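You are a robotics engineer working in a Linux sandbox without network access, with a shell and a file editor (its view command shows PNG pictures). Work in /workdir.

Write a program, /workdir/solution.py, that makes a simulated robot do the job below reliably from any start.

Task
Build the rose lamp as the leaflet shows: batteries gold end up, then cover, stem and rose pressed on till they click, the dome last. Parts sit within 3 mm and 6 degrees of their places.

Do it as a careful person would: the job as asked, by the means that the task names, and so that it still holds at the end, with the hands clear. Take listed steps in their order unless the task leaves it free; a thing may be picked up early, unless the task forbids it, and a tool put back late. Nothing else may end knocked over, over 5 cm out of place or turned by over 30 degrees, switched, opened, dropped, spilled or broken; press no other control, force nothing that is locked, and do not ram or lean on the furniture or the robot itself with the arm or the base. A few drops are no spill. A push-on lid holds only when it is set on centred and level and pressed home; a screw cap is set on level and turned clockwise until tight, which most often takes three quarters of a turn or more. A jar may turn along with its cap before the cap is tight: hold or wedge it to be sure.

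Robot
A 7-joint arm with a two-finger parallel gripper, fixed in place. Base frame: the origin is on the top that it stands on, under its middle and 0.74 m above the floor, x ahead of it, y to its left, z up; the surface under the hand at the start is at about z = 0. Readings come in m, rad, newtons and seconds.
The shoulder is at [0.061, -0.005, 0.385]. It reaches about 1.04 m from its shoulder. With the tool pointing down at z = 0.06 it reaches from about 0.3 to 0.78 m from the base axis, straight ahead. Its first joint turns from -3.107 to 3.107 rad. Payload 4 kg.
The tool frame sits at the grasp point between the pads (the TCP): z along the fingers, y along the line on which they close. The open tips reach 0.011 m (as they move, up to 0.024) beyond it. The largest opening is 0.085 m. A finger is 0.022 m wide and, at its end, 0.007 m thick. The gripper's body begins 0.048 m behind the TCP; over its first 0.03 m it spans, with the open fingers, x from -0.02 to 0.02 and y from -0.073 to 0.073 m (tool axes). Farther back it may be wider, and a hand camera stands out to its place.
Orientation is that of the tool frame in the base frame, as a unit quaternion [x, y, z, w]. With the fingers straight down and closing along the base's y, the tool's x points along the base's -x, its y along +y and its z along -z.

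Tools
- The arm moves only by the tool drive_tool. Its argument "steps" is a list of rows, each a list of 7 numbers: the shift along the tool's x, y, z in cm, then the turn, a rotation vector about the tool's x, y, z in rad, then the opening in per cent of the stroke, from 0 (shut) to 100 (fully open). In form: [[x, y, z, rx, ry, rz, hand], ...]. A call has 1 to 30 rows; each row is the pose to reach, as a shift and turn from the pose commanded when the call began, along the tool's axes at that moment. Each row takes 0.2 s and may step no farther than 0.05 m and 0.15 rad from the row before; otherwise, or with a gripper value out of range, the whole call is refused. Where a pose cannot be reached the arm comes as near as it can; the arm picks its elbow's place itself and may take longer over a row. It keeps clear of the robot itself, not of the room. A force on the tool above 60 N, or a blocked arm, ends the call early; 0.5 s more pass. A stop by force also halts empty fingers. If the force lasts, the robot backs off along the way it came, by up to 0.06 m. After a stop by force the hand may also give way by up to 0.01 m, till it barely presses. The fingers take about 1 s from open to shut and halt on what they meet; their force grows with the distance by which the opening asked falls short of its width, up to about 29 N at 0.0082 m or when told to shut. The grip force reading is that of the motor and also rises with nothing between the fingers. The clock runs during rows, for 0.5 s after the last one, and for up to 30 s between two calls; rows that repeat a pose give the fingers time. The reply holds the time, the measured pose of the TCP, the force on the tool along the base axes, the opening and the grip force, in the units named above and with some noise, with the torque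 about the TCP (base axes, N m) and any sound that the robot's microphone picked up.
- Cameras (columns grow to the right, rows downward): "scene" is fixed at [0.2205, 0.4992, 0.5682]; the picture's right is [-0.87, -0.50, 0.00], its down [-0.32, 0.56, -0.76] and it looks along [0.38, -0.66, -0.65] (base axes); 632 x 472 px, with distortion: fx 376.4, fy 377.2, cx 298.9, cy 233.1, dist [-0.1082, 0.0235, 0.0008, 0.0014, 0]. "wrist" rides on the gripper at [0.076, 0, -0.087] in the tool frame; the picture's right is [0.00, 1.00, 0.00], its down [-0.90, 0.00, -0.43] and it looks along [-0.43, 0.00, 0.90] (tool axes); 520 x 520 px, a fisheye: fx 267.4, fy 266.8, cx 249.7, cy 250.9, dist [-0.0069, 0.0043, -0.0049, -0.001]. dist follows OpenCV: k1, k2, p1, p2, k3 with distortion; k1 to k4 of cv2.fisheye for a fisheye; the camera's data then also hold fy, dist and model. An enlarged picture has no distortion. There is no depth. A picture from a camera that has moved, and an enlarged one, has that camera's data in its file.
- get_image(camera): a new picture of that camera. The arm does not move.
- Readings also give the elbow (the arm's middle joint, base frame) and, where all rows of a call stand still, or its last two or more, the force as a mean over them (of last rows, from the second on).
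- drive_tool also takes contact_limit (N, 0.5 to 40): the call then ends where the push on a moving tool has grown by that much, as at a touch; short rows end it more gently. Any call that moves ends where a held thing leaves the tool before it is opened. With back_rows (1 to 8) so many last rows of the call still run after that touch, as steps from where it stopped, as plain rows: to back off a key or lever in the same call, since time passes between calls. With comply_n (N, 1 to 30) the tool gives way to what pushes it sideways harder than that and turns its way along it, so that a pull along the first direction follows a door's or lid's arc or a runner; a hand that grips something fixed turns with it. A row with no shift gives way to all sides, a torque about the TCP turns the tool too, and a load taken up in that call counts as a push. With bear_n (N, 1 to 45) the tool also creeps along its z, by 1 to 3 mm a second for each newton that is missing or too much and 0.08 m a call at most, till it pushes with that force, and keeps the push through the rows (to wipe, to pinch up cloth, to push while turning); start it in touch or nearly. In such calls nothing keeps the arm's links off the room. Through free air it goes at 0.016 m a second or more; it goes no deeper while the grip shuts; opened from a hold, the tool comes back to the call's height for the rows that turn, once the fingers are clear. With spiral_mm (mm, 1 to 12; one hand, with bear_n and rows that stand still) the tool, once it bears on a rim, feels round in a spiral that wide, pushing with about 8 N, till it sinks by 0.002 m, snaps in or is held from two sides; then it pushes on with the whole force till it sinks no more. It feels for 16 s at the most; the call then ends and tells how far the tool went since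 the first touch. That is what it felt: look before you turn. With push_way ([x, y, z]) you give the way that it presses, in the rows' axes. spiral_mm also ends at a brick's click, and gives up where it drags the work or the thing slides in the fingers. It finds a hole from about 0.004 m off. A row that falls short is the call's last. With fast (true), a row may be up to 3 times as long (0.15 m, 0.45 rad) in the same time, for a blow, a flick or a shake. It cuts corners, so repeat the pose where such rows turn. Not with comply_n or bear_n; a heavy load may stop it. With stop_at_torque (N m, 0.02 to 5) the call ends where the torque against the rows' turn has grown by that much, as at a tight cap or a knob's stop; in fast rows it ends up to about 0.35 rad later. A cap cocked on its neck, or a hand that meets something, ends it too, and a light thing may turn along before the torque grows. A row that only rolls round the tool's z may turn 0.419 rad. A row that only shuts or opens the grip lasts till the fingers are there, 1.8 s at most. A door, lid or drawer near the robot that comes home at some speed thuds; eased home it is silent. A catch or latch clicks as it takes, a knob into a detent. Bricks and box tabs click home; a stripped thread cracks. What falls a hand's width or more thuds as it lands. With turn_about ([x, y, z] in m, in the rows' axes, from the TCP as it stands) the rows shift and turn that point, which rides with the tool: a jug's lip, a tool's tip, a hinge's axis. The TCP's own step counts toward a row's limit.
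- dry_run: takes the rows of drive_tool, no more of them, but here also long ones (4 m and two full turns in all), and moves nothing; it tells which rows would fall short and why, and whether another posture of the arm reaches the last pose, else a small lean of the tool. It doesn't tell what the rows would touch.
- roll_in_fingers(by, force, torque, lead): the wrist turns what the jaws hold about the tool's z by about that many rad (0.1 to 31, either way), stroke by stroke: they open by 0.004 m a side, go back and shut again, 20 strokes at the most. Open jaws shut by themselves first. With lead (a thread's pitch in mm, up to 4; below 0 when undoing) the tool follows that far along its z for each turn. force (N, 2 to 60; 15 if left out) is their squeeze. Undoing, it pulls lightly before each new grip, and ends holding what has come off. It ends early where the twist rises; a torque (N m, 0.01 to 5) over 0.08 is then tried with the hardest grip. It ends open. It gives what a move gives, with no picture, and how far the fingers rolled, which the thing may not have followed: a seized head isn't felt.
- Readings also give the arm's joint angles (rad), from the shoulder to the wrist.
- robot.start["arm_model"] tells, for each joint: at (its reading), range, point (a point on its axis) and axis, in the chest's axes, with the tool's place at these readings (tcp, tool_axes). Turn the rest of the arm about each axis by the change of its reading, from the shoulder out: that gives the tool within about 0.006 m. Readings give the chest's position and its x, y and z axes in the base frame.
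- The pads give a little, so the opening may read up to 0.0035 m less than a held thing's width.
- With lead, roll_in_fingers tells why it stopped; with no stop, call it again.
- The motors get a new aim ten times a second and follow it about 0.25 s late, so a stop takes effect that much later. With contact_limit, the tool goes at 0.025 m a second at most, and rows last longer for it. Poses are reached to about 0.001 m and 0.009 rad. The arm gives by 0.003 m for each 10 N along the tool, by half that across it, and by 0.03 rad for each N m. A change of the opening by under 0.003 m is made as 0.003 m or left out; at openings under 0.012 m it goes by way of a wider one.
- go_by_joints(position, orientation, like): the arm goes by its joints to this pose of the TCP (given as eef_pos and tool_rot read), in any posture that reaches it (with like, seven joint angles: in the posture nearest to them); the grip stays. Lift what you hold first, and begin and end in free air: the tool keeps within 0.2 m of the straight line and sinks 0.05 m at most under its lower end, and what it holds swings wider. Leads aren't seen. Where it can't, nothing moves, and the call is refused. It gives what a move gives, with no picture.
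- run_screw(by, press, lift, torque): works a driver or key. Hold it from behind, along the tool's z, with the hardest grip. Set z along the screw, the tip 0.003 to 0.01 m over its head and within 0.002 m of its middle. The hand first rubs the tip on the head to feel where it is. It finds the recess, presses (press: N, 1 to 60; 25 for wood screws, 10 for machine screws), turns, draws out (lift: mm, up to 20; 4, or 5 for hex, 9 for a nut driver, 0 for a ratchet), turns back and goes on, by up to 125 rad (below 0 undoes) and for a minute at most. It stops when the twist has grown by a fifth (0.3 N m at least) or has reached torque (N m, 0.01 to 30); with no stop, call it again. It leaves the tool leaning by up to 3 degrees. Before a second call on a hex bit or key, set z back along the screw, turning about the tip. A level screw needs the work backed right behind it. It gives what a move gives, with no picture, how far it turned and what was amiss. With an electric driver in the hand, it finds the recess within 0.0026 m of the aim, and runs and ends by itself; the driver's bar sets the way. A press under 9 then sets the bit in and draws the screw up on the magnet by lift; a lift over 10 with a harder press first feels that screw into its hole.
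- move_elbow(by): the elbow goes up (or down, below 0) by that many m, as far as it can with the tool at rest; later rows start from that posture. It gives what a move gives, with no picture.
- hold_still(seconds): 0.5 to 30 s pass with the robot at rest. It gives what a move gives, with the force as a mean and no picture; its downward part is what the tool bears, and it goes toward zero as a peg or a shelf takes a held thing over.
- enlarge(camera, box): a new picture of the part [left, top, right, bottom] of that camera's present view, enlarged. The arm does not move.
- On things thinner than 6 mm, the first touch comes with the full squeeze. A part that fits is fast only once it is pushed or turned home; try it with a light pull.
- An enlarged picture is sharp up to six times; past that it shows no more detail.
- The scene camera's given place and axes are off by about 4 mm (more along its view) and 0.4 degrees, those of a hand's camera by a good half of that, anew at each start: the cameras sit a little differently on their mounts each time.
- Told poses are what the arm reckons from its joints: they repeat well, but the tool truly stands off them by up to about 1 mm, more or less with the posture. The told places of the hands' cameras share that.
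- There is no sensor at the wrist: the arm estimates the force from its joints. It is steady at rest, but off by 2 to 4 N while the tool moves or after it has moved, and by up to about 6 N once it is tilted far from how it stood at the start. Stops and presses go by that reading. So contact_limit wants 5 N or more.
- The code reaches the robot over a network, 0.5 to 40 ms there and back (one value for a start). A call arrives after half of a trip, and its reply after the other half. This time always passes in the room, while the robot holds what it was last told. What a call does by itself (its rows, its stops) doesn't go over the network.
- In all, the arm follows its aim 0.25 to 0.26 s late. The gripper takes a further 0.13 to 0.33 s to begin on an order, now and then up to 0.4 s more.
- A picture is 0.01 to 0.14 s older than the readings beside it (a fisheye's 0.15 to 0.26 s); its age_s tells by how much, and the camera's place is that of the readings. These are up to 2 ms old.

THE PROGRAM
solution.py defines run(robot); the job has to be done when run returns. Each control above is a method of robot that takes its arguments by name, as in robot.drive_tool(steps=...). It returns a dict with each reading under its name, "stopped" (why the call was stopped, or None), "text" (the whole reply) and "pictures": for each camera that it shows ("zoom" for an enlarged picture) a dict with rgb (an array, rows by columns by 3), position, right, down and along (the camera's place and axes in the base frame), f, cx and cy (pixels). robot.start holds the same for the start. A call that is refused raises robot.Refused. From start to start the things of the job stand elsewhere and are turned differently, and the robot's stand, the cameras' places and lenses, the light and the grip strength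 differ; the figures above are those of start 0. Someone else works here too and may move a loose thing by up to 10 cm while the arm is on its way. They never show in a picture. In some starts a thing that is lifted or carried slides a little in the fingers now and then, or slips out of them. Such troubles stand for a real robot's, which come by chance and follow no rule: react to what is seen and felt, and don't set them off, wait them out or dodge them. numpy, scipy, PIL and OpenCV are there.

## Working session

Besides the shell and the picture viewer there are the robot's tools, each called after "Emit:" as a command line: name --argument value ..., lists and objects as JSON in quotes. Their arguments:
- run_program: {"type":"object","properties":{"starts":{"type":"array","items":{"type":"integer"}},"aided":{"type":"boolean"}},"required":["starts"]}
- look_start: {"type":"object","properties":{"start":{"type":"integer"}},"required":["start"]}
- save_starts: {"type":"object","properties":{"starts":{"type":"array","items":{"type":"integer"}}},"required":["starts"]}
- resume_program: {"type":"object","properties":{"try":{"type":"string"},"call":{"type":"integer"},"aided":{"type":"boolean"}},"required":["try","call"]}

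Start 0 reads:
t: 0.0
eef_pos: [0.4927, 0.2296, 0.3365]
tool_rot: [0.001, 1.0, 0.0, 0.0]
contact_force: [0.0, 0.0, 0.0]
torque: [0.0, 0.0, 0.0]
opening: 0.0851
grip_force: 0.1
joint angles: [0.155, 0.546, -0.541, 1.433, 0.286, 1.241, 2.416]
elbow: [0.274, 0.0271, 0.746]
chest position: [-0.0001, -0.0001, 0.3848]
chest axes: [[1.0, -0.0002, 0.0], [0.0002, 1.0, 0.0], [0.0, 0.0, 1.0]]
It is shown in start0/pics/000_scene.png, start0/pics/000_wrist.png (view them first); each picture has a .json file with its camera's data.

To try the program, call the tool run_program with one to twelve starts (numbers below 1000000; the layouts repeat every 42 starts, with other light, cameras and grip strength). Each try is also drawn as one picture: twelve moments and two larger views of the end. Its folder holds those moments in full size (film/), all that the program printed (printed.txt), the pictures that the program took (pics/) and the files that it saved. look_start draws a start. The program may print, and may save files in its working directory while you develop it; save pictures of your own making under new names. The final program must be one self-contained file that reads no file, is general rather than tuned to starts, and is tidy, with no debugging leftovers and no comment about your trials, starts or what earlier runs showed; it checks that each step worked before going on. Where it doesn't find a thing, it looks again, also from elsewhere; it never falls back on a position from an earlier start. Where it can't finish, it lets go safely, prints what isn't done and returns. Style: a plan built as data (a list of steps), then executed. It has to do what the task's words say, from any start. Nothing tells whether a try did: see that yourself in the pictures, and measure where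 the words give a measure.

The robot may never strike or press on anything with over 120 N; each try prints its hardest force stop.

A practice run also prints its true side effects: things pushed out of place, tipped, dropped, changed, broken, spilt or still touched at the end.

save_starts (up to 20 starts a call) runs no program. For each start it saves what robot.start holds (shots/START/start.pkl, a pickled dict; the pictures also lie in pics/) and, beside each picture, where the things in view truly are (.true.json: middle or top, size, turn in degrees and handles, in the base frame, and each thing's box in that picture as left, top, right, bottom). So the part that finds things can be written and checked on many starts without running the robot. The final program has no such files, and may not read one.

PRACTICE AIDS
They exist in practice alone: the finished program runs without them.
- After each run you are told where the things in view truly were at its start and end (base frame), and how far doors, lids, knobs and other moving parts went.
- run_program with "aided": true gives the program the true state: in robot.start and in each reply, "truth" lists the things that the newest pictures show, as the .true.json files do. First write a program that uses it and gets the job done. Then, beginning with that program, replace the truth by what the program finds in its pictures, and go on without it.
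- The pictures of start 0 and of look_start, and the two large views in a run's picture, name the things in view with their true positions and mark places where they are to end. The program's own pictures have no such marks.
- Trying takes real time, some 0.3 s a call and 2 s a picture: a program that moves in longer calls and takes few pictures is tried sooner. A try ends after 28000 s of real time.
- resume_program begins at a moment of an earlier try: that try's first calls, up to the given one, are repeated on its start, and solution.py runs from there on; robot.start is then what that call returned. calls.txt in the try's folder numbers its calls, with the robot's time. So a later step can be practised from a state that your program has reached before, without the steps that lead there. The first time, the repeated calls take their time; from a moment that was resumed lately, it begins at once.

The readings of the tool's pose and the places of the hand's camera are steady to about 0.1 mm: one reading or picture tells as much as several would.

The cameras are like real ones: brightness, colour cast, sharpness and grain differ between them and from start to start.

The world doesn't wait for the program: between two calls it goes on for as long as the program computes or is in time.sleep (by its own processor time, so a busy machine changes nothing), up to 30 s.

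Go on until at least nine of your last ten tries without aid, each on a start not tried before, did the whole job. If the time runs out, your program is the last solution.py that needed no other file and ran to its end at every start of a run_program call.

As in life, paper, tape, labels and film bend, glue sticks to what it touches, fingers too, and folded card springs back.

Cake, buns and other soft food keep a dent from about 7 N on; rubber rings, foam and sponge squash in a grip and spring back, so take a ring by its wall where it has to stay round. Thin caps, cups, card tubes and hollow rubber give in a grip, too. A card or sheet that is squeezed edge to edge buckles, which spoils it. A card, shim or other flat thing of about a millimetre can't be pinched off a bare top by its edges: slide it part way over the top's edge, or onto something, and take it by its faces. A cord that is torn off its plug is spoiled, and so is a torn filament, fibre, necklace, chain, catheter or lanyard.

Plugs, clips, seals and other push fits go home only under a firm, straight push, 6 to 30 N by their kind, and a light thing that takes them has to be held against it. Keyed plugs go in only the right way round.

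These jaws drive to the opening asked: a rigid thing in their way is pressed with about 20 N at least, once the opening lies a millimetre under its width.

```bash
cd /workdir; ls -laR . | head -50; cat start0/pics/*.json; nproc; python3 -c "import cv2, numpy, scipy; print(cv2.__version__, numpy.__version__, scipy.__version__)"; pip list 2>/dev/null | head -80
```

```text
.:
total 16
drwxr-xr-x  4 agent agent 4096 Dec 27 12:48 .
drwxr-xr-x 22 root  root  4096 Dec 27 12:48 ..
drwxr-xr-x  2 agent agent 4096 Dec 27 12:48 pics
drwxr-xr-x  3 agent agent 4096 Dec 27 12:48 start0

./pics:
total 8
drwxr-xr-x 2 agent agent 4096 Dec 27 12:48 .
drwxr-xr-x 4 agent agent 4096 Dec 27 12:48 ..

./start0:
total 12
drwxr-xr-x 3 agent agent 4096 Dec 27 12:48 .
drwxr-xr-x 4 agent agent 4096 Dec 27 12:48 ..
drwxr-xr-x 2 agent agent 4096 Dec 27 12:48 pics

./start0/pics:
total 844
drwxr-xr-x 2 agent agent   4096 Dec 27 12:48 .
drwxr-xr-x 3 agent agent   4096 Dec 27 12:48 ..
-rw-r--r-- 1 agent agent    275 Jan  1  1970 000_scene.json
-rw-r--r-- 1 agent agent 473592 Jan  1  1970 000_scene.png
-rw-r--r-- 1 agent agent    272 Jan  1  1970 000_wrist.json
-rw-r--r-- 1 agent agent 369903 Jan  1  1970 000_wrist.png
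{"position": [0.2205, 0.4992, 0.5682], "right": [-0.8658, -0.5004, 0.0], "down": [-0.324, 0.5606, -0.762], "along": [0.3813, -0.6598, -0.6475], "f": 376.4, "cx": 298.9, "cy": 233.1, "fy": 377.2, "dist": [-0.1082, 0.0235, 0.0008, 0.0014, 0], "model": "radial", "age_s": 0.026}{"position": [0.4168, 0.2294, 0.4236], "right": [0.0009, 1.0, 0.0015], "down": [0.9028, -0.0014, 0.4299], "along": [0.4299, 0.0009, -0.9029], "f": 267.4, "cx": 249.7, "cy": 250.9, "fy": 266.8, "dist": [-0.0069, 0.0043, -0.0049, -0.001], "model": "fisheye", "age_s": 0.222}2
4.12.0 2.3.5 1.16.1
```

View /workdir/start0/pics/000_scene.png

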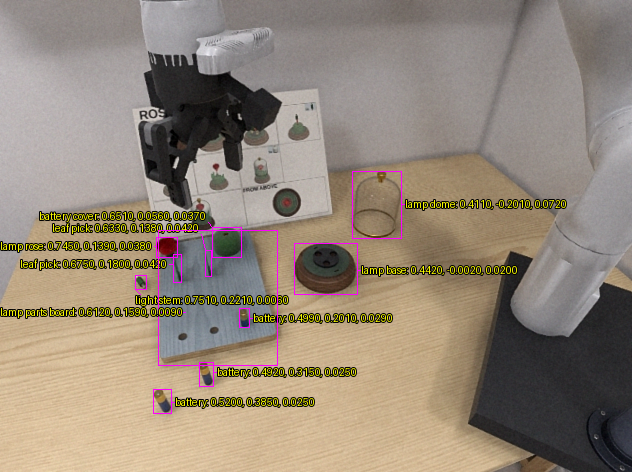

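View /workdir/start0/pics/000_wrist.png

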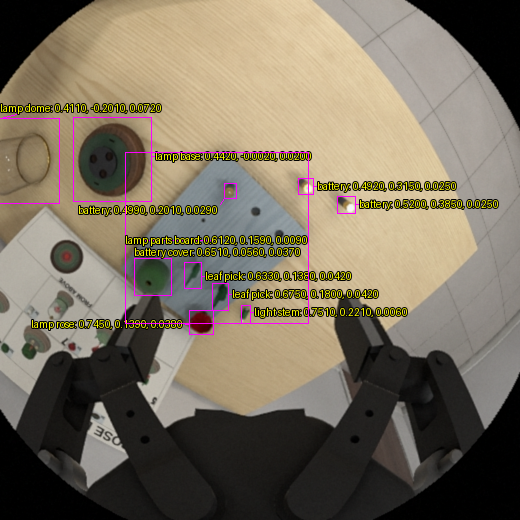

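Emit:
save_starts --starts '[0,1,2,3,4,5,6,7,8,9,10,11,12,13,14,15,16,17,18,19]'

```text
shots/0: start.pkl, pics/000_scene.true.json, pics/000_wrist.true.json
shots/1: start.pkl, pics/000_scene.true.json, pics/000_wrist.true.json
shots/2: start.pkl, pics/000_scene.true.json, pics/000_wrist.true.json
shots/3: start.pkl, pics/000_scene.true.json, pics/000_wrist.true.json
shots/4: start.pkl, pics/000_scene.true.json, pics/000_wrist.true.json
shots/5: start.pkl, pics/000_scene.true.json, pics/000_wrist.true.json
shots/6: start.pkl, pics/000_scene.true.json, pics/000_wrist.true.json
shots/7: start.pkl, pics/000_scene.true.json, pics/000_wrist.true.json
shots/8: start.pkl, pics/000_scene.true.json, pics/000_wrist.true.json
shots/9: start.pkl, pics/000_scene.true.json, pics/000_wrist.true.json
shots/10: start.pkl, pics/000_scene.true.json, pics/000_wrist.true.json
shots/11: start.pkl, pics/000_scene.true.json, pics/000_wrist.true.json
shots/12: start.pkl, pics/000_scene.true.json, pics/000_wrist.true.json
shots/13: start.pkl, pics/000_scene.true.json, pics/000_wrist.true.json
shots/14: start.pkl, pics/000_scene.true.json, pics/000_wrist.true.json
shots/15: start.pkl, pics/000_scene.true.json, pics/000_wrist.true.json
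shots/16: start.pkl, pics/000_scene.true.json, pics/000_wrist.true.json
shots/17: start.pkl, pics/000_scene.true.json, pics/000_wrist.true.json
shots/18: start.pkl, pics/000_scene.true.json, pics/000_wrist.true.json
shots/19: start.pkl, pics/000_scene.true.json, pics/000_wrist.true.json
```

Emit:
look_start --start 1

```text
t: 0.0
eef_pos: [0.198, 0.4014, 0.338]
tool_rot: [0.001, 1.0, 0.0, 0.0]
contact_force: [0.0, 0.0, 0.0]
torque: [0.0, 0.0, 0.0]
opening: 0.0851
grip_force: 0.1
joint angles: [1.182, 0.342, -0.073, 1.67, 0.028, 1.131, 1.878]
elbow: [0.118, 0.1279, 0.7812]
chest position: [0.0, 0.0, 0.385]
chest axes: [[1.0, -0.0002, 0.0], [0.0002, 1.0, 0.0], [0.0, 0.0, 1.0]]
pictures: runs/002_start1/pics/000_scene.png, runs/002_start1/pics/000_wrist.png
```

```bash
cd /workdir; ls -R shots/0; cat shots/0/pics/000_scene.true.json; echo; cat shots/0/pics/000_wrist.true.json; python3 -c "
import pickle
d=pickle.load(open('shots/0/start.pkl','rb'))
for k,v in d.items():
    if k!='pictures': print(k, v)
    else:
        for c,p in v.items():
            print(c,{a:(b if a!='rgb' else b.shape) for a,b in p.items()})
"
```

```text
shots/0:
pics
start.pkl

shots/0/pics:
000_scene.json
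000_scene.png
000_scene.true.json
000_wrist.json
000_wrist.png
000_wrist.true.json
{"time_s": 0.0, "things": [{"name": "lamp base", "centre": [0.442, -0.002, 0.02], "size": [0.126, 0.126, 0.04], "yaw": 150.0, "tilt": 0, "foot_top_z": [0.0, 0.04], "box": [294, 243, 357, 294]}, {"name": "battery", "centre": [0.492, 0.315, 0.025], "size": [0.014, 0.014, 0.05], "yaw": -40.0, "tilt": 0, "foot_top_z": [0.0, 0.051], "box": [199, 362, 213, 386]}, {"name": "battery", "centre": [0.52, 0.385, 0.025], "size": [0.014, 0.014, 0.05], "yaw": 146.0, "tilt": 0, "foot_top_z": [0.0, 0.051], "box": [153, 389, 171, 413]}, {"name": "battery", "centre": [0.499, 0.201, 0.029], "size": [0.014, 0.014, 0.05], "yaw": -135.0, "tilt": 0, "foot_top_z": [0.004, 0.055], "box": [239, 308, 249, 327]}, {"name": "leaf pick", "centre": [0.675, 0.18, 0.042], "size": [0.004, 0.04, 0.072], "yaw": -135.0, "tilt": 0, "foot_top_z": [0.006, 0.078], "box": [173, 254, 181, 282]}, {"name": "leaf pick", "centre": [0.633, 0.138, 0.042], "size": [0.004, 0.04, 0.072], "yaw": -135.0, "tilt": 0, "foot_top_z": [0.006, 0.078], "box": [205, 250, 211, 276]}, {"name": "lamp dome", "centre": [0.411, -0.201, 0.072], "size": [0.104, 0.104, 0.143], "yaw": 63.0, "tilt": 0, "foot_top_z": [0.0, 0.143], "box": [352, 171, 401, 238]}, {"name": "battery cover", "centre": [0.651, 0.056, 0.037], "size": [0.06, 0.06, 0.037], "yaw": -135.0, "tilt": 0, "foot_top_z": [0.018, 0.055], "box": [212, 227, 241, 257]}, {"name": "light stem", "centre": [0.751, 0.221, 0.006], "size": [0.012, 0.012, 0.044], "yaw": -19.0, "tilt": 91, "foot_top_z": [-0.001, 0.013], "box": [135, 275, 146, 289]}, {"name": "lamp rose", "centre": [0.745, 0.139, 0.038], "size": [0.043, 0.043, 0.04], "yaw": 5.0, "tilt": 0, "foot_top_z": [0.018, 0.058], "box": [156, 237, 177, 257]},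 {"name": "lamp parts board", "centre": [0.612, 0.159, 0.009], "size": [0.2, 0.29, 0.018], "yaw": -135.0, "tilt": 0, "foot_top_z": [0.0, 0.018], "box": [158, 230, 277, 365]}]}
{"time_s": 0.0, "things": [{"name": "lamp base", "centre": [0.442, -0.002, 0.02], "size": [0.126, 0.126, 0.04], "yaw": 150.0, "tilt": 0, "foot_top_z": [0.0, 0.04], "box": [73, 117, 151, 201]}, {"name": "battery", "centre": [0.492, 0.315, 0.025], "size": [0.014, 0.014, 0.05], "yaw": -40.0, "tilt": 0, "foot_top_z": [0.0, 0.051], "box": [298, 178, 313, 194]}, {"name": "battery", "centre": [0.52, 0.385, 0.025], "size": [0.014, 0.014, 0.05], "yaw": 146.0, "tilt": 0, "foot_top_z": [0.0, 0.051], "box": [337, 196, 355, 213]}, {"name": "battery", "centre": [0.499, 0.201, 0.029], "size": [0.014, 0.014, 0.05], "yaw": -135.0, "tilt": 0, "foot_top_z": [0.004, 0.055], "box": [224, 183, 236, 198]}, {"name": "leaf pick", "centre": [0.675, 0.18, 0.042], "size": [0.004, 0.04, 0.072], "yaw": -135.0, "tilt": 0, "foot_top_z": [0.006, 0.078], "box": [212, 283, 228, 310]}, {"name": "leaf pick", "centre": [0.633, 0.138, 0.042], "size": [0.004, 0.04, 0.072], "yaw": -135.0, "tilt": 0, "foot_top_z": [0.006, 0.078], "box": [184, 262, 201, 288]}, {"name": "lamp dome", "centre": [0.411, -0.201, 0.072], "size": [0.104, 0.104, 0.143], "yaw": 63.0, "tilt": 0, "foot_top_z": [0.0, 0.143], "box": [-25, 118, 59, 203]}, {"name": "battery cover", "centre": [0.651, 0.056, 0.037], "size": [0.06, 0.06, 0.037], "yaw": -135.0, "tilt": 0, "foot_top_z": [0.018, 0.055], "box": [134, 258, 171, 295]}, {"name": "light stem", "centre": [0.751, 0.221, 0.006], "size": [0.012, 0.012, 0.044], "yaw": -19.0, "tilt": 91, "foot_top_z": [-0.001, 0.013], "box": [241, 305, 250, 323]}, {"name": "lamp rose", "centre": [0.745, 0.139, 0.038], "size": [0.043, 0.043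, 0.04], "yaw": 5.0, "tilt": 0, "foot_top_z": [0.018, 0.058], "box": [189, 310, 213, 334]}, {"name": "lamp parts board", "centre": [0.612, 0.159, 0.009], "size": [0.2, 0.29, 0.018], "yaw": -135.0, "tilt": 0, "foot_top_z": [0.0, 0.018], "box": [125, 152, 308, 323]}]}stopped None
text t: 0.0
eef_pos: [0.4927, 0.2296, 0.3365]
tool_rot: [0.001, 1.0, 0.0, 0.0]
contact_force: [0.0, 0.0, 0.0]
torque: [0.0, 0.0, 0.0]
opening: 0.0851
grip_force: 0.1
joint angles: [0.155, 0.546, -0.541, 1.433, 0.286, 1.241, 2.416]
elbow: [0.274, 0.0271, 0.746]
chest position: [-0.0001, -0.0001, 0.3848]
chest axes: [[1.0, -0.0002, 0.0], [0.0002, 1.0, 0.0], [0.0, 0.0, 1.0]]
t 0.0
eef_pos [0.4927, 0.2296, 0.3365]
tool_rot [0.001, 1.0, 0.0, 0.0]
contact_force [0.0, 0.0, 0.0]
torque [0.0, 0.0, 0.0]
opening 0.0851
grip_force 0.1
joint angles [0.155, 0.546, -0.541, 1.433, 0.286, 1.241, 2.416]
elbow [0.274, 0.0271, 0.746]
chest position [-0.0001, -0.0001, 0.3848]
chest axes [[1.0, -0.0002, 0.0], [0.0002, 1.0, 0.0], [0.0, 0.0, 1.0]]
scene {'position': array([0.2205, 0.4992, 0.5682]), 'right': array([-0.8658, -0.5004,  0.    ]), 'down': array([-0.324 ,  0.5606, -0.762 ]), 'along': array([ 0.3813, -0.6598, -0.6475]), 'f': 376.4, 'cx': 298.9, 'cy': 233.1, 'fy': 377.2, 'dist': array([-0.1082,  0.0235,  0.0008,  0.0014,  0.    ]), 'model': 'radial', 'age_s': 0.026, 'rgb': (472, 632, 3)}
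wrist {'position': array([0.4168, 0.2294, 0.4236]), 'right': array([9.0e-04, 1.0e+00, 1.5e-03]), 'down': array([ 0.9028, -0.0014,  0.4299]), 'along': array([ 4.299e-01,  9.000e-04, -9.029e-01]), 'f': 267.4, 'cx': 249.7, 'cy': 250.9, 'fy': 266.8, 'dist': array([-0.0069,  0.0043, -0.0049, -0.001 ]), 'model': 'fisheye', 'age_s': 0.222, 'rgb': (520, 520, 3)}
arm_model {'at': [0.15586, 0.54559, -0.5407, 1.43361, 0.28641, 1.24093, 2.41571], 'range': [[-3.05433, 3.05433], [-2.19911, 2.19911], [-3.05433, 3.05433], [0.03491, 2.53073], [-3.05433, 3.05433], [-2.04204, 2.04204], [-3.05433, 3.05433]], 'point': [[0.06, 0.0, -0.1283], [0.0608, -0.0053, 0.0], [0.1697, 0.0053, 0.1799], [0.2739, 0.0272, 0.3614], [0.4179, 0.163, 0.2957], [0.4928, 0.2296, 0.2614], [0.4927, 0.2297, 0.0939]], 'axis': [[0.0, 0.0, 1.0], [-0.1552, 0.9879, 0.0], [-0.5126, -0.0805, -0.8549], [-0.5678, 0.7787, 0.2671], [-0.7082, -0.6274, 0.3237], [-0.6632, 0.7485, -0.0002], [-0.0003, 0.0, 1.0]], 'slides': [False, False, False, False, False, False, False], 'tcp': [0.4928, 0.2297, -0.0481], 'tool_axes': [[-1.0, 0.0009, -0.0003], [0.0009, 1.0, 0.0], [0.0003, 0.0, -1.0]]}
```

View /workdir/runs/002_start1/pics/000_scene.png

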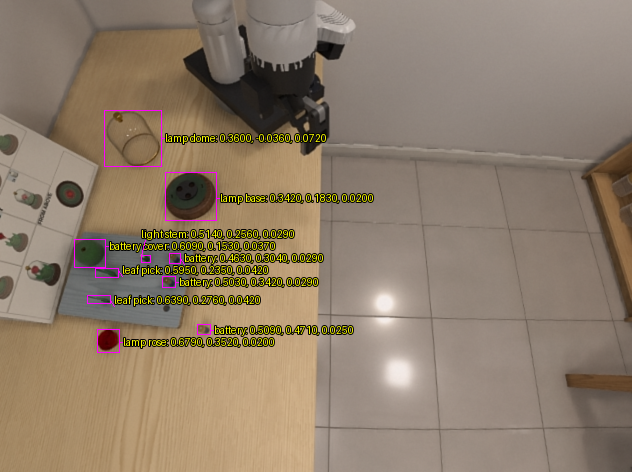

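View /workdir/runs/002_start1/pics/000_wrist.png

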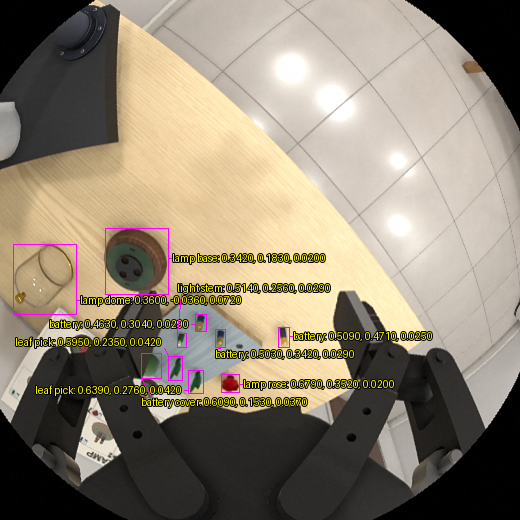

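Emit:
save_starts --starts '[20,21,22,23,24,25,26,27,28,29,30]'

```text
shots/20: start.pkl, pics/000_scene.true.json, pics/000_wrist.true.json
shots/21: start.pkl, pics/000_scene.true.json, pics/000_wrist.true.json
shots/22: start.pkl, pics/000_scene.true.json, pics/000_wrist.true.json
shots/23: start.pkl, pics/000_scene.true.json, pics/000_wrist.true.json
shots/24: start.pkl, pics/000_scene.true.json, pics/000_wrist.true.json
shots/25: start.pkl, pics/000_scene.true.json, pics/000_wrist.true.json
shots/26: start.pkl, pics/000_scene.true.json, pics/000_wrist.true.json
shots/27: start.pkl, pics/000_scene.true.json, pics/000_wrist.true.json
shots/28: start.pkl, pics/000_scene.true.json, pics/000_wrist.true.json
shots/29: start.pkl, pics/000_scene.true.json, pics/000_wrist.true.json
shots/30: start.pkl, pics/000_scene.true.json, pics/000_wrist.true.json
```

```bash
cd /workdir; cat > tab.py <<'E'
import json,pickle,numpy as np
for s in range(31):
    d=pickle.load(open(f'shots/{s}/start.pkl','rb'))
    th={}
    for c in ('scene','wrist'):
        for t in json.load(open(f'shots/{s}/pics/000_{c}.true.json'))['things']:
            th[(t['name'],tuple(t['centre']))]=t
    print('== start',s,'eef',d['eef_pos'],d['tool_rot'],'scene',d['scene']['position'])
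    b=[t for t in th.values() if t['name']=='lamp parts board'][0]
    a=np.radians(b['yaw']);R=np.array([[np.cos(a),-np.sin(a)],[np.sin(a),np.cos(a)]])
    for k in sorted(th):
        t=th[k]
        l=R.T@(np.array(t['centre'][:2])-b['centre'][:2])
        print('  %-17s'%t['name'],t['centre'],t['size'],'yaw',t['yaw'],'tilt',t['tilt'],t['foot_top_z'],'loc',np.round(l,3))
E
python3 tab.py | head -170
```

```text
Traceback (most recent call last):
  File "/workdir/tab.py", line 8, in <module>
    print('== start',s,'eef',d['eef_pos'],d['tool_rot'],'scene',d['scene']['position'])
                                                                ~^^^^^^^^^
KeyError: 'scene'
```

```bash
cd /workdir; mkdir -p tmp; cat > sheet.py <<'E'
import pickle,numpy as np,cv2
for cam in ('scene','wrist'):
  for k in range(0,31,12):
    ims=[]
    for s in range(k,k+12):
        if s<31:
            d=pickle.load(open(f'shots/{s}/start.pkl','rb'))
            im=d[cam]['rgb'][:,:,::-1].copy()
            im=cv2.resize(im,(480,360) if cam=='scene' else (460,460),interpolation=cv2.INTER_AREA)
            cv2.putText(im,str(s),(5,25),0,0.8,(0,0,255),2)
        else: im=im*0
        ims.append(im)
    cv2.imwrite(f'tmp/sheet_{cam}_{k}.png',np.vstack([np.hstack(ims[i:i+4]) for i in (0,4,8)]))
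E
python3 sheet.py
```

```text
Traceback (most recent call last):
  File "/workdir/sheet.py", line 8, in <module>
    im=d[cam]['rgb'][:,:,::-1].copy()
       ~^^^^^
KeyError: 'scene'
```

```bash
cd /workdir; sed -i "s/d\['scene'\]/d['pictures']['scene']/" tab.py; sed -i "s/d\[cam\]/d['pictures'][cam]/" sheet.py; python3 sheet.py; python3 tab.py > tmp/tab.txt; head -130 tmp/tab.txt
```

```text
== start 0 eef [0.4927, 0.2296, 0.3365] [0.001, 1.0, 0.0, 0.0] scene [0.2205 0.4992 0.5682]
  battery           [0.492, 0.315, 0.025] [0.014, 0.014, 0.05] yaw -40.0 tilt 0 [0.0, 0.051] loc [-0.025 -0.195]
  battery           [0.499, 0.201, 0.029] [0.014, 0.014, 0.05] yaw -135.0 tilt 0 [0.004, 0.055] loc [ 0.05 -0.11]
  battery           [0.52, 0.385, 0.025] [0.014, 0.014, 0.05] yaw 146.0 tilt 0 [0.0, 0.051] loc [-0.095 -0.225]
  battery cover     [0.651, 0.056, 0.037] [0.06, 0.06, 0.037] yaw -135.0 tilt 0 [0.018, 0.055] loc [0.045 0.1  ]
  lamp base         [0.442, -0.002, 0.02] [0.126, 0.126, 0.04] yaw 150.0 tilt 0 [0.0, 0.04] loc [ 0.234 -0.006]
  lamp dome         [0.411, -0.201, 0.072] [0.104, 0.104, 0.143] yaw 63.0 tilt 0 [0.0, 0.143] loc [0.397 0.112]
  lamp parts board  [0.612, 0.159, 0.009] [0.2, 0.29, 0.018] yaw -135.0 tilt 0 [0.0, 0.018] loc [0. 0.]
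  lamp rose         [0.745, 0.139, 0.038] [0.043, 0.043, 0.04] yaw 5.0 tilt 0 [0.018, 0.058] loc [-0.08   0.108]
  leaf pick         [0.633, 0.138, 0.042] [0.004, 0.04, 0.072] yaw -135.0 tilt 0 [0.006, 0.078] loc [-0.    0.03]
  leaf pick         [0.675, 0.18, 0.042] [0.004, 0.04, 0.072] yaw -135.0 tilt 0 [0.006, 0.078] loc [-0.059  0.03 ]
  light stem        [0.751, 0.221, 0.006] [0.012, 0.012, 0.044] yaw -19.0 tilt 91 [-0.001, 0.013] loc [-0.142  0.054]
== start 1 eef [0.198, 0.4014, 0.338] [0.001, 1.0, 0.0, 0.0] scene [0.3997 0.6497 0.7273]Traceback (most recent call last):
  File "/workdir/tab.py", line 9, in <module>
    b=[t for t in th.values() if t['name']=='lamp parts board'][0]
      ~~~~~~~~~~~~~~~~~~~~~~~~~~~~~~~~~~~~~~~~~~~~~~~~~~~~~~~~~^^^
IndexError: list index out of range
```

View /workdir/tmp/sheet_scene_0.png

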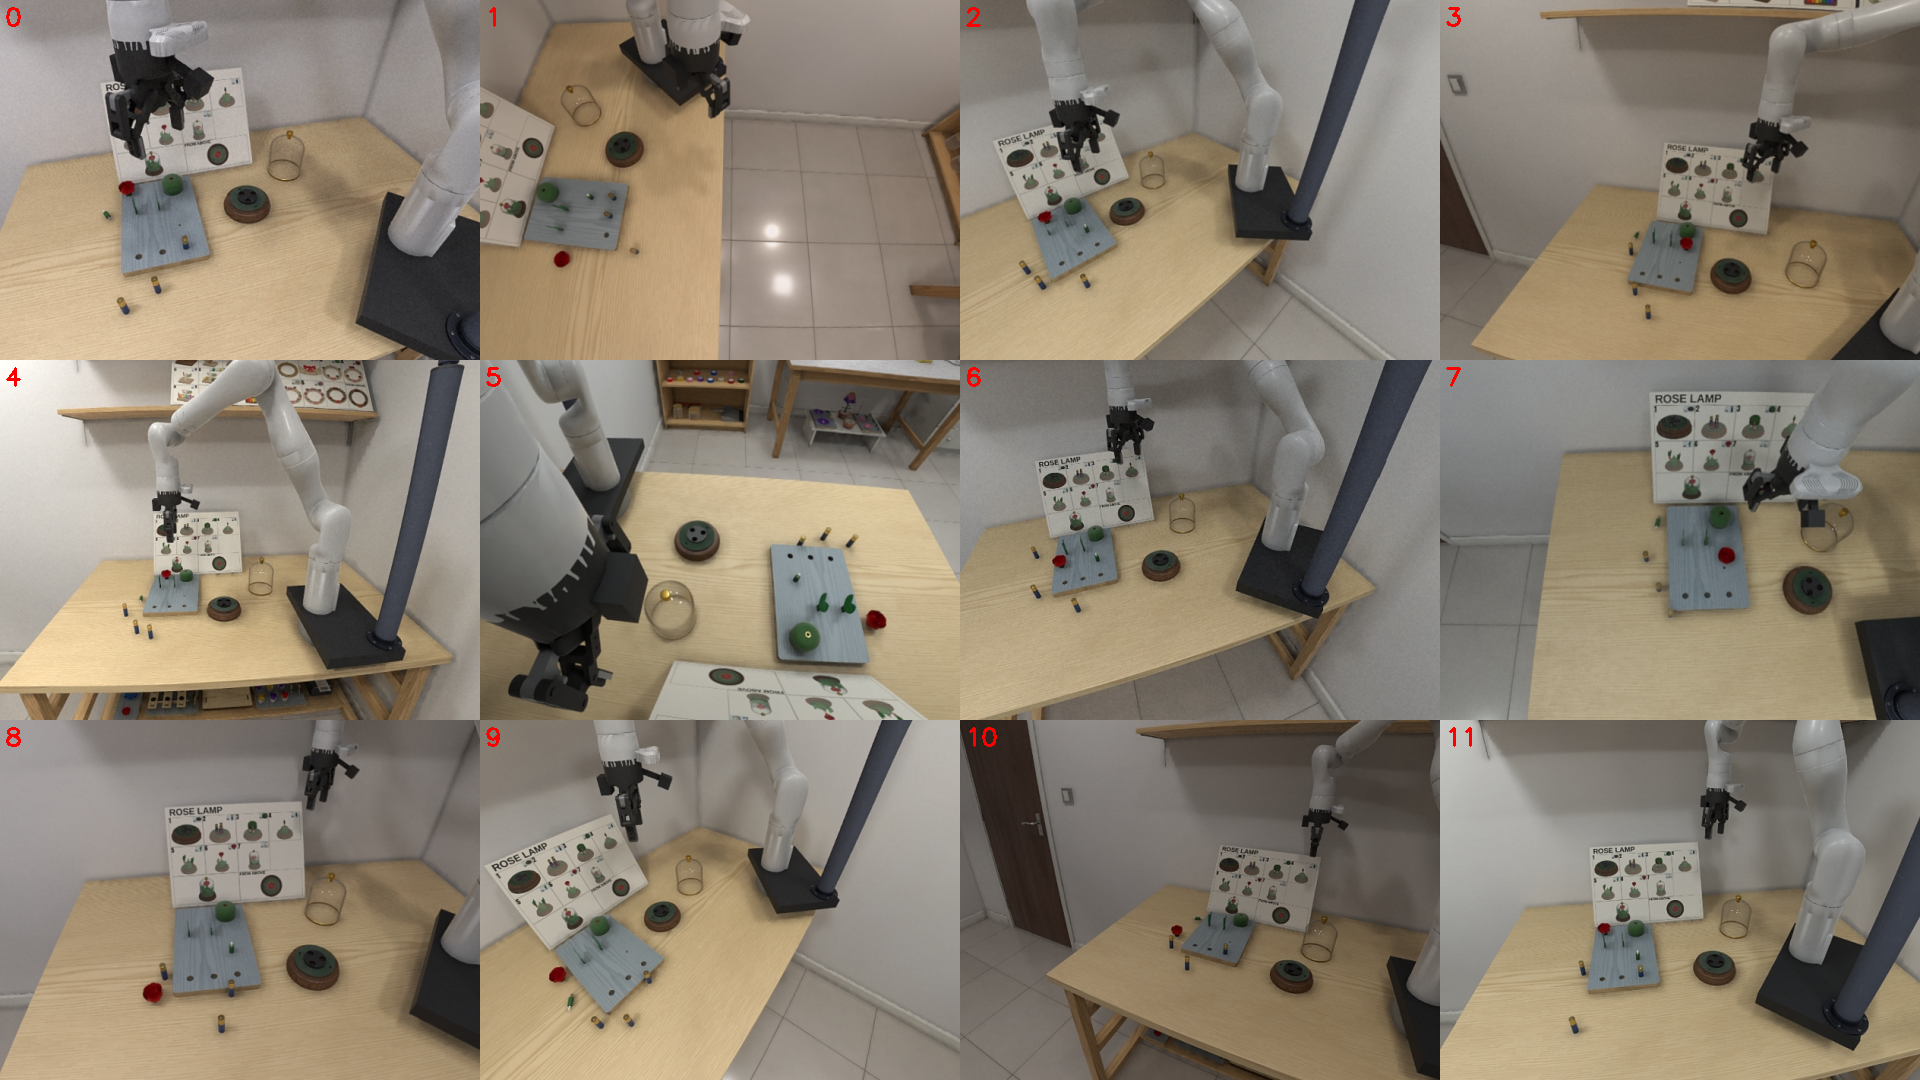

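```bash
cd /workdir; cat > tab.py <<'E'
import json,pickle,numpy as np
for s in range(31):
    d=pickle.load(open(f'shots/{s}/start.pkl','rb'))
    th={}
    for c in ('scene','wrist'):
        for t in json.load(open(f'shots/{s}/pics/000_{c}.true.json'))['things']:
            th[(t['name'],tuple(t['centre']))]=t
    print('== start',s,'eef',d['eef_pos'],d['tool_rot'],'scene',d['pictures']['scene']['position'])
    b=[t for t in th.values() if t['name']=='battery cover'][0]
    a=np.radians(b['yaw']);R=np.array([[np.cos(a),-np.sin(a)],[np.sin(a),np.cos(a)]])
    for k in sorted(th):
        t=th[k]
        l=R.T@(np.array(t['centre'][:2])-b['centre'][:2])+[0.045,0.1]
        print('  %-17s'%t['name'],t['centre'],'yaw',t['yaw'],'tilt',t['tilt'],t['foot_top_z'],'loc',np.round(l,3), 'r %.3f'%np.hypot(*t['centre'][:2]))
E
python3 tab.py > tmp/tab.txt; for n in "battery cover" "lamp base" "lamp dome" "lamp rose" "light stem" ; do grep "$n" tmp/tab.txt; done | cut -c1-130
```

```text
  battery cover     [0.651, 0.056, 0.037] yaw -135.0 tilt 0 [0.018, 0.055] loc [0.045 0.1  ] r 0.653
  battery cover     [0.609, 0.153, 0.037] yaw -137.0 tilt 0 [0.018, 0.055] loc [0.045 0.1  ] r 0.628
  battery cover     [0.686, 0.092, 0.037] yaw -135.0 tilt 0 [0.018, 0.055] loc [0.045 0.1  ] r 0.692
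  battery cover     [0.686, 0.162, 0.037] yaw -135.0 tilt 0 [0.018, 0.055] loc [0.045 0.1  ] r 0.705
  battery cover     [0.5, -0.37, 0.037] yaw 180.0 tilt 0 [0.018, 0.055] loc [0.045 0.1  ] r 0.622
  battery cover     [0.6, -0.37, 0.037] yaw 180.0 tilt 0 [0.018, 0.055] loc [0.045 0.1  ] r 0.705
  battery cover     [0.68, 0.152, 0.037] yaw -135.0 tilt 0 [0.018, 0.055] loc [0.045 0.1  ] r 0.697
  battery cover     [0.42, 0.5, 0.037] yaw -90.0 tilt 0 [0.018, 0.055] loc [0.045 0.1  ] r 0.653
  battery cover     [0.615, 0.163, 0.037] yaw -135.0 tilt 0 [0.018, 0.055] loc [0.045 0.1  ] r 0.636
  battery cover     [0.686, 0.163, 0.037] yaw -135.0 tilt 0 [0.018, 0.055] loc [0.045 0.1  ] r 0.705
  battery cover     [0.6, -0.27, 0.037] yaw -180.0 tilt 0 [0.018, 0.055] loc [0.045 0.1  ] r 0.658
  battery cover     [0.58, 0.127, 0.037] yaw -135.0 tilt 0 [0.018, 0.055] loc [0.045 0.1  ] r 0.594
  battery cover     [0.686, 0.162, 0.037] yaw -135.0 tilt 0 [0.018, 0.055] loc [0.045 0.1  ] r 0.705
  battery cover     [0.651, 0.056, 0.037] yaw -135.0 tilt 0 [0.018, 0.055] loc [0.045 0.1  ] r 0.653
  battery cover     [0.651, 0.127, 0.037] yaw -135.0 tilt 0 [0.018, 0.055] loc [0.045 0.1  ] r 0.663
  battery cover     [0.651, 0.198, 0.037] yaw -135.0 tilt 0 [0.018, 0.055] loc [0.045 0.1  ] r 0.680
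  battery cover     [0.615, 0.233, 0.037] yaw -135.0 tilt 0 [0.018, 0.055] loc [0.045 0.1  ] r 0.658
  battery cover     [0.32, 0.5, 0.037] yaw -90.0 tilt 0 [0.018, 0.055] loc [0.045 0.1  ] r 0.594
  battery cover     [0.42, 0.55, 0.037] yaw -90.0 tilt 0 [0.018, 0.055] loc [0.045 0.1  ] r 0.692
  battery cover     [0.686, 0.092, 0.037] yaw -135.0 tilt 0 [0.018, 0.055] loc [0.045 0.1  ] r 0.692
  battery cover     [0.615, 0.092, 0.037] yaw -135.0 tilt 0 [0.018, 0.055] loc [0.045 0.1  ] r 0.622
  battery cover     [0.651, 0.127, 0.037] yaw -135.0 tilt 0 [0.018, 0.055] loc [0.045 0.1  ] r 0.663
  battery cover     [0.686, 0.092, 0.037] yaw -135.0 tilt 0 [0.018, 0.055] loc [0.045 0.1  ] r 0.692
  battery cover     [0.651, 0.056, 0.037] yaw -135.0 tilt 0 [0.018, 0.055] loc [0.045 0.1  ] r 0.653
  battery cover     [0.6, -0.27, 0.037] yaw 180.0 tilt 0 [0.018, 0.055] loc [0.045 0.1  ] r 0.658
  battery cover     [0.686, 0.092, 0.037] yaw -135.0 tilt 0 [0.018, 0.055] loc [0.045 0.1  ] r 0.692
  battery cover     [0.701, 0.095, 0.037] yaw -127.0 tilt 0 [0.018, 0.055] loc [0.045 0.1  ] r 0.707
  battery cover     [0.615, 0.163, 0.037] yaw -135.0 tilt 0 [0.018, 0.055] loc [0.045 0.1  ] r 0.636
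  battery cover     [0.686, 0.163, 0.037] yaw -135.0 tilt 0 [0.018, 0.055] loc [0.045 0.1  ] r 0.705
  battery cover     [0.58, 0.198, 0.037] yaw -135.0 tilt 0 [0.018, 0.055] loc [0.045 0.1  ] r 0.613
  battery cover     [0.58, 0.198, 0.037] yaw -135.0 tilt 0 [0.018, 0.055] loc [0.045 0.1  ] r 0.613
  lamp base         [0.442, -0.002, 0.02] yaw 150.0 tilt 0 [0.0, 0.04] loc [ 0.234 -0.007] r 0.442
  lamp base         [0.342, 0.183, 0.02] yaw -21.0 tilt 0 [0.0, 0.04] loc [ 0.22  -0.104] r 0.388
  lamp base         [0.488, 0.075, 0.02] yaw 148.0 tilt 0 [0.0, 0.04] loc [ 0.197 -0.028] r 0.494
  lamp base         [0.463, 0.155, 0.02] yaw -140.0 tilt 0 [0.0, 0.04] loc [ 0.208 -0.053] r 0.488
  lamp base         [0.348, -0.142, 0.02] yaw -5.0 tilt 0 [0.0, 0.04] loc [ 0.197 -0.128] r 0.376
  lamp base         [0.342, -0.125, 0.02] yaw 48.0 tilt 0 [0.0, 0.04] loc [ 0.303 -0.145] r 0.364
  lamp base         [0.383, 0.169, 0.02] yaw -13.0 tilt 0 [0.0, 0.04] loc [ 0.243 -0.122] r 0.419
  lamp base         [0.216, 0.285, 0.02] yaw 172.0 tilt 0 [0.0, 0.04] loc [ 0.26  -0.104] r 0.358
  lamp base         [0.335, 0.173, 0.02] yaw 4.0 tilt 0 [0.0, 0.04] loc [ 0.236 -0.105] r 0.377
  lamp base         [0.485, 0.123, 0.02] yaw 41.0 tilt 0 [0.0, 0.04] loc [ 0.215 -0.014] r 0.500
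  lamp base         [0.378, -0.044, 0.02] yaw -19.0 tilt 0 [0.0, 0.04] loc [ 0.267 -0.126] r 0.381
  lamp base         [0.277, 0.111, 0.02] yaw 92.0 tilt 0 [0.0, 0.04] loc [ 0.271 -0.103] r 0.298
  lamp base         [0.44, 0.153, 0.02] yaw -51.0 tilt 0 [0.0, 0.04] loc [ 0.225 -0.068] r 0.466
  lamp base         [0.338, 0.059, 0.02] yaw -156.0 tilt 0 [0.0, 0.04] loc [ 0.264 -0.123] r 0.343
  lamp base         [0.4, 0.112, 0.02] yaw -115.0 tilt 0 [0.0, 0.04] loc [ 0.233 -0.067] r 0.415
  lamp base         [0.409, 0.171, 0.02] yaw -146.0 tilt 0 [0.0, 0.04] loc [ 0.235 -0.052] r 0.443
  lamp base         [0.424, 0.159, 0.02] yaw -44.0 tilt 0 [0.0, 0.04] loc [0.232 0.017] r 0.453
  lamp base         [0.237, 0.337, 0.02] yaw 71.0 tilt 0 [0.0, 0.04] loc [0.208 0.017] r 0.412
  lamp base         [0.257, 0.37, 0.02] yaw 93.0 tilt 0 [0.0, 0.04] loc [ 0.225 -0.063] r 0.450
  lamp base         [0.45, 0.111, 0.02] yaw 71.0 tilt 0 [0.0, 0.04] loc [ 0.198 -0.08 ] r 0.463
  lamp base         [0.384, 0.068, 0.02] yaw 18.0 tilt 0 [0.0, 0.04] loc [ 0.225 -0.046] r 0.390
  lamp base         [0.393, 0.111, 0.02] yaw 48.0 tilt 0 [0.0, 0.04] loc [ 0.239 -0.071] r 0.408
  lamp base         [0.413, 0.068, 0.02] yaw -52.0 tilt 0 [0.0, 0.04] loc [ 0.255 -0.076] r 0.419
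  lamp base         [0.464, 0.015, 0.02] yaw 39.0 tilt 0 [0.0, 0.04] loc [ 0.206 -0.003] r 0.464
  lamp base         [0.437, -0.069, 0.02] yaw -128.0 tilt 0 [0.0, 0.04] loc [ 0.208 -0.101] r 0.442
  lamp base         [0.484, 0.012, 0.02] yaw 154.0 tilt 0 [0.0, 0.04] loc [0.244 0.014] r 0.484
  lamp base         [0.371, 0.071, 0.02] yaw -12.0 tilt 0 [0.0, 0.04] loc [ 0.263 -0.149] r 0.378
  lamp base         [0.317, 0.156, 0.02] yaw -112.0 tilt 0 [0.0, 0.04] loc [ 0.261 -0.106] r 0.353
  lamp base         [0.433, 0.186, 0.02] yaw -4.0 tilt 0 [0.0, 0.04] loc [ 0.208 -0.095] r 0.471
  lamp base         [0.283, 0.201, 0.02] yaw -2.0 tilt 0 [0.0, 0.04] loc [ 0.253 -0.112] r 0.347
  lamp base         [0.267, 0.191, 0.02] yaw 26.0 tilt 0 [0.0, 0.04] loc [ 0.271 -0.116] r 0.328
  lamp dome         [0.411, -0.201, 0.072] yaw 63.0 tilt 0 [0.0, 0.143] loc [0.396 0.112] r 0.458
  lamp dome         [0.36, -0.036, 0.072] yaw 57.0 tilt 0 [0.0, 0.143] loc [0.356 0.068] r 0.362
  lamp dome         [0.434, -0.127, 0.072] yaw -106.0 tilt 0 [0.0, 0.143] loc [0.378 0.077] r 0.452
  lamp dome         [0.342, -0.043, 0.072] yaw -155.0 tilt 0 [0.0, 0.143] loc [0.433 0.002] r 0.345
  lamp dome         [0.182, -0.286, 0.072] yaw -164.0 tilt 0 [0.0, 0.143] loc [0.363 0.016] r 0.339
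  lamp dome         [0.31, -0.339, 0.072] yaw 177.0 tilt 0 [0.0, 0.143] loc [0.335 0.069] r 0.459
  lamp dome         [0.43, -0.076, 0.072] yaw 127.0 tilt 0 [0.0, 0.143] loc [0.383 0.084] r 0.437
  lamp dome         [0.374, 0.214, 0.072] yaw 90.0 tilt 0 [0.0, 0.143] loc [0.331 0.054] r 0.431
  lamp dome         [0.401, -0.036, 0.072] yaw -125.0 tilt 0 [0.0, 0.143] loc [0.337 0.089] r 0.403
  lamp dome         [0.377, -0.034, 0.072] yaw -155.0 tilt 0 [0.0, 0.143] loc [0.403 0.021] r 0.379
  lamp dome         [0.311, -0.212, 0.072] yaw -167.0 tilt 0 [0.0, 0.143] loc [0.334 0.042] r 0.376
  lamp dome         [0.315, -0.113, 0.072] yaw -24.0 tilt 0 [0.0, 0.143] loc [0.402 0.082] r 0.335
  lamp dome         [0.424, -0.095, 0.072] yaw 170.0 tilt 0 [0.0, 0.143] loc [0.412 0.096] r 0.435
  lamp dome         [0.356, -0.173, 0.072] yaw 156.0 tilt 0 [0.0, 0.143] loc [0.416 0.053] r 0.396
  lamp dome         [0.411, -0.105, 0.072] yaw -55.0 tilt 0 [0.0, 0.143] loc [0.379 0.094] r 0.424
  lamp dome         [0.399, -0.03, 0.072] yaw 131.0 tilt 0 [0.0, 0.143] loc [0.384 0.083] r 0.400
  lamp dome         [0.319, 0.033, 0.072] yaw 40.0 tilt 0 [0.0, 0.143] loc [0.396 0.032] r 0.321
  lamp dome         [0.263, 0.13, 0.072] yaw -120.0 tilt 0 [0.0, 0.143] loc [0.415 0.043] r 0.293
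  lamp dome         [0.324, 0.176, 0.072] yaw -160.0 tilt 0 [0.0, 0.143] loc [0.419 0.004] r 0.369
  lamp dome         [0.402, -0.08, 0.072] yaw -41.0 tilt 0 [0.0, 0.143] loc [0.367 0.021] r 0.410
  lamp dome         [0.369, -0.18, 0.072] yaw -59.0 tilt 0 [0.0, 0.143] loc [0.411 0.118] r 0.411
  lamp dome         [0.36, -0.082, 0.072] yaw -33.0 tilt 0 [0.0, 0.143] loc [0.399 0.042] r 0.369
  lamp dome         [0.443, -0.128, 0.072] yaw -20.0 tilt 0 [0.0, 0.143] loc [0.372 0.084] r 0.461
  lamp dome         [0.345, -0.129, 0.072] yaw -19.0 tilt 0 [0.0, 0.143] loc [0.392 0.014] r 0.368
  lamp dome         [0.242, -0.24, 0.072] yaw -170.0 tilt 0 [0.0, 0.143] loc [0.403 0.07 ] r 0.341
  lamp dome         [0.36, -0.106, 0.072] yaw -137.0 tilt 0 [0.0, 0.143] loc [0.416 0.009] r 0.375
  lamp dome         [0.485, -0.087, 0.072] yaw -151.0 tilt 0 [0.0, 0.143] loc [0.32  0.037] r 0.493
  lamp dome         [0.365, -0.032, 0.072] yaw -57.0 tilt 0 [0.0, 0.143] loc [0.36  0.061] r 0.366
  lamp dome         [0.453, -0.105, 0.072] yaw -83.0 tilt 0 [0.0, 0.143] loc [0.399 0.125] r 0.465
  lamp dome         [0.333, -0.084, 0.072] yaw 42.0 tilt 0 [0.0, 0.143] loc [0.419 0.125] r 0.343
  lamp dome         [0.369, 0.015, 0.072] yaw -162.0 tilt 0 [0.0, 0.143] loc [0.324 0.08 ] r 0.369
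  lamp rose         [0.745, 0.139, 0.038] yaw 5.0 tilt 0 [0.018, 0.058] loc [-0.08   0.108] r 0.758
  lamp rose         [0.679, 0.352, 0.02] yaw -141.0 tilt 0 [0.0, 0.04] loc [-0.142  0.002] r 0.765
  lamp rose         [0.749, 0.166, 0.038] yaw -130.0 tilt 0 [0.018, 0.058] loc [-0.052  0.092] r 0.767
  lamp rose         [0.626, 0.21, 0.038] yaw 70.0 tilt 0 [0.018, 0.058] loc [0.053 0.024] r 0.660
  lamp rose         [0.589, -0.375, 0.038] yaw 135.0 tilt 0 [0.018, 0.058] loc [-0.044  0.105] r 0.698
  lamp rose         [0.778, -0.323, 0.02] yaw 17.0 tilt 0 [0.0, 0.04] loc [-0.133  0.053] r 0.842
  lamp rose         [0.672, 0.329, 0.038] yaw -148.0 tilt 0 [0.018, 0.058] loc [-0.075 -0.031] r 0.748
  lamp rose         [0.303, 0.497, 0.038] yaw 4.0 tilt 0 [0.018, 0.058] loc [ 0.048 -0.017] r 0.582
  lamp rose         [0.574, 0.467, 0.02] yaw -168.0 tilt 0 [0.0, 0.04] loc [-0.141 -0.144] r 0.740
  lamp rose         [0.771, 0.325, 0.02] yaw -47.0 tilt 0 [0.0, 0.04] loc [-0.13   0.046] r 0.837
  lamp rose         [0.801, -0.111, 0.02] yaw 173.0 tilt 0 [0.0, 0.04] loc [-0.156 -0.059] r 0.809
  lamp rose         [0.659, 0.204, 0.038] yaw -140.0 tilt 0 [0.018, 0.058] loc [-0.065  0.101] r 0.690
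  lamp rose         [0.677, 0.348, 0.038] yaw -131.0 tilt 0 [0.018, 0.058] loc [-0.08  -0.038] r 0.761
  lamp rose         [0.702, 0.237, 0.02] yaw 144.0 tilt 0 [0.0, 0.04] loc [-0.119  0.008] r 0.741
  lamp rose         [0.692, 0.369, 0.02] yaw -114.0 tilt 0 [0.0, 0.04] loc [-0.155 -0.042] r 0.784
  lamp rose         [0.518, 0.392, 0.038] yaw -47.0 tilt 0 [0.018, 0.058] loc [ 0.002 -0.131] r 0.650
  lamp rose         [0.722, 0.39, 0.02] yaw 0.0 tilt 0 [0.0, 0.04] loc [-0.142  0.065] r 0.821
  lamp rose         [0.201, 0.663, 0.02] yaw -107.0 tilt 0 [0.0, 0.04] loc [-0.118 -0.019] r 0.693
  lamp rose         [0.324, 0.734, 0.02] yaw -3.0 tilt 0 [0.0, 0.04] loc [-0.139  0.004] r 0.802
  lamp rose         [0.738, 0.153, 0.038] yaw -103.0 tilt 0 [0.018, 0.058] loc [-0.035  0.094] r 0.754
  lamp rose         [0.721, 0.224, 0.02] yaw -19.0 tilt 0 [0.0, 0.04] loc [-0.123  0.082] r 0.755
  lamp rose         [0.748, 0.346, 0.02] yaw 38.0 tilt 180 [0.0, 0.04] loc [-0.178  0.014] r 0.824
  lamp rose         [0.685, 0.383, 0.02] yaw 39.0 tilt 0 [0.0, 0.04] loc [-0.16  -0.106] r 0.785
  lamp rose         [0.812, 0.19, 0.02] yaw -60.0 tilt 180 [0.0, 0.04] loc [-0.164  0.119] r 0.834
  lamp rose         [0.626, -0.123, 0.038] yaw 157.0 tilt 0 [0.018, 0.058] loc [ 0.019 -0.047] r 0.638
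  lamp rose         [0.583, 0.203, 0.038] yaw 164.0 tilt 0 [0.018, 0.058] loc [ 0.039 -0.051] r 0.617
  lamp rose         [0.793, 0.18, 0.038] yaw -145.0 tilt 0 [0.018, 0.058] loc [-0.078  0.122] r 0.813
  lamp rose         [0.55, 0.218, 0.038] yaw -137.0 tilt 0 [0.018, 0.058] loc [0.052 0.015] r 0.592
  lamp rose         [0.712, 0.409, 0.02] yaw 158.0 tilt 0 [0.0, 0.04] loc [-0.147 -0.056] r 0.821
  lamp rose         [0.583, 0.481, 0.02] yaw -78.0 tilt 0 [0.0, 0.04] loc [-0.157 -0.098] r 0.756
  lamp rose         [0.62, 0.411, 0.02] yaw 21.0 tilt 0 [0.0, 0.04] loc [-0.134 -0.022] r 0.744
  light stem        [0.751, 0.221, 0.006] yaw -19.0 tilt 91 [-0.001, 0.013] loc [-0.142  0.054] r 0.783
  light stem        [0.514, 0.256, 0.029] yaw -137.0 tilt 0 [0.007, 0.051] loc [ 0.044 -0.04 ] r 0.574
  light stem        [0.587, 0.191, 0.029] yaw -135.0 tilt 0 [0.007, 0.051] loc [ 0.045 -0.04 ] r 0.617
  light stem        [0.789, 0.316, 0.006] yaw 127.0 tilt 91 [-0.001, 0.013] loc [-0.137  0.064] r 0.850
  light stem        [0.675, -0.237, 0.006] yaw 94.0 tilt 91 [-0.001, 0.013] loc [-0.13  -0.033] r 0.715
  light stem        [0.6, -0.23, 0.029] yaw 180.0 tilt 0 [0.007, 0.051] loc [ 0.045 -0.04 ] r 0.643
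  light stem        [0.581, 0.251, 0.029] yaw -135.0 tilt 0 [0.007, 0.051] loc [ 0.045 -0.04 ] r 0.633
  light stem        [0.421, 0.672, 0.006] yaw 166.0 tilt 91 [-0.001, 0.013] loc [-0.127  0.101] r 0.793
  light stem        [0.516, 0.262, 0.029] yaw -135.0 tilt 0 [0.007, 0.051] loc [ 0.045 -0.04 ] r 0.579
  light stem        [0.723, 0.396, 0.006] yaw 96.0 tilt 91 [-0.001, 0.013] loc [-0.146 -0.039] r 0.824
  light stem        [0.777, -0.255, 0.006] yaw -153.0 tilt 91 [-0.001, 0.013] loc [-0.132  0.085] r 0.818
  light stem        [0.481, 0.226, 0.029] yaw -135.0 tilt 0 [0.007, 0.051] loc [ 0.045 -0.04 ] r 0.531
  light stem        [0.791, 0.31, 0.006] yaw -46.0 tilt 91 [-0.001, 0.013] loc [-0.134  0.07 ] r 0.850
  light stem        [0.628, 0.356, 0.006] yaw 62.0 tilt 91 [-0.001, 0.013] loc [-0.151 -0.128] r 0.722
  light stem        [0.552, 0.226, 0.029] yaw -135.0 tilt 0 [0.007, 0.051] loc [ 0.045 -0.04 ] r 0.596
  light stem        [0.732, 0.363, 0.006] yaw -75.0 tilt 91 [-0.001, 0.013] loc [-0.129  0.041] r 0.817
  light stem        [0.516, 0.332, 0.029] yaw -135.0 tilt 0 [0.007, 0.051] loc [ 0.045 -0.04 ] r 0.614
  light stem        [0.293, 0.683, 0.006] yaw 84.0 tilt 91 [-0.001, 0.013] loc [-0.138  0.073] r 0.743
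  light stem        [0.28, 0.55, 0.029] yaw -90.0 tilt 0 [0.007, 0.051] loc [ 0.045 -0.04 ] r 0.617
  light stem        [0.773, 0.25, 0.006] yaw -75.0 tilt 91 [-0.001, 0.013] loc [-0.128  0.05 ] r 0.812
  light stem        [0.684, 0.255, 0.006] yaw -48.0 tilt 91 [-0.001, 0.013] loc [-0.119  0.034] r 0.730
  light stem        [0.666, 0.332, 0.006] yaw -45.0 tilt 91 [-0.001, 0.013] loc [-0.111 -0.034] r 0.744
  light stem        [0.77, 0.285, 0.006] yaw -26.0 tilt 91 [-0.001, 0.013] loc [-0.151  0.023] r 0.821
  light stem        [0.449, 0.317, 0.006] yaw 46.0 tilt 91 [-0.001, 0.013] loc [ 0.003 -0.227] r 0.550
  light stem        [0.779, -0.214, 0.006] yaw 49.0 tilt 91 [-0.001, 0.013] loc [-0.134  0.044] r 0.808
  light stem        [0.799, 0.237, 0.006] yaw 119.0 tilt 91 [-0.001, 0.013] loc [-0.137  0.077] r 0.833
  light stem        [0.59, 0.18, 0.029] yaw -127.0 tilt 0 [0.007, 0.051] loc [ 0.044 -0.04 ] r 0.617
  light stem        [0.387, 0.388, 0.006] yaw 39.0 tilt 91 [-0.001, 0.013] loc [ 0.047 -0.22 ] r 0.548
  light stem        [0.844, 0.265, 0.006] yaw -123.0 tilt 91 [-0.001, 0.013] loc [-0.139  0.14 ] r 0.885
  light stem        [0.481, 0.297, 0.029] yaw -135.0 tilt 0 [0.007, 0.051] loc [ 0.045 -0.04 ] r 0.565
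  light stem        [0.702, 0.357, 0.006] yaw 112.0 tilt 91 [-0.001, 0.013] loc [-0.154  0.074] r 0.788
```

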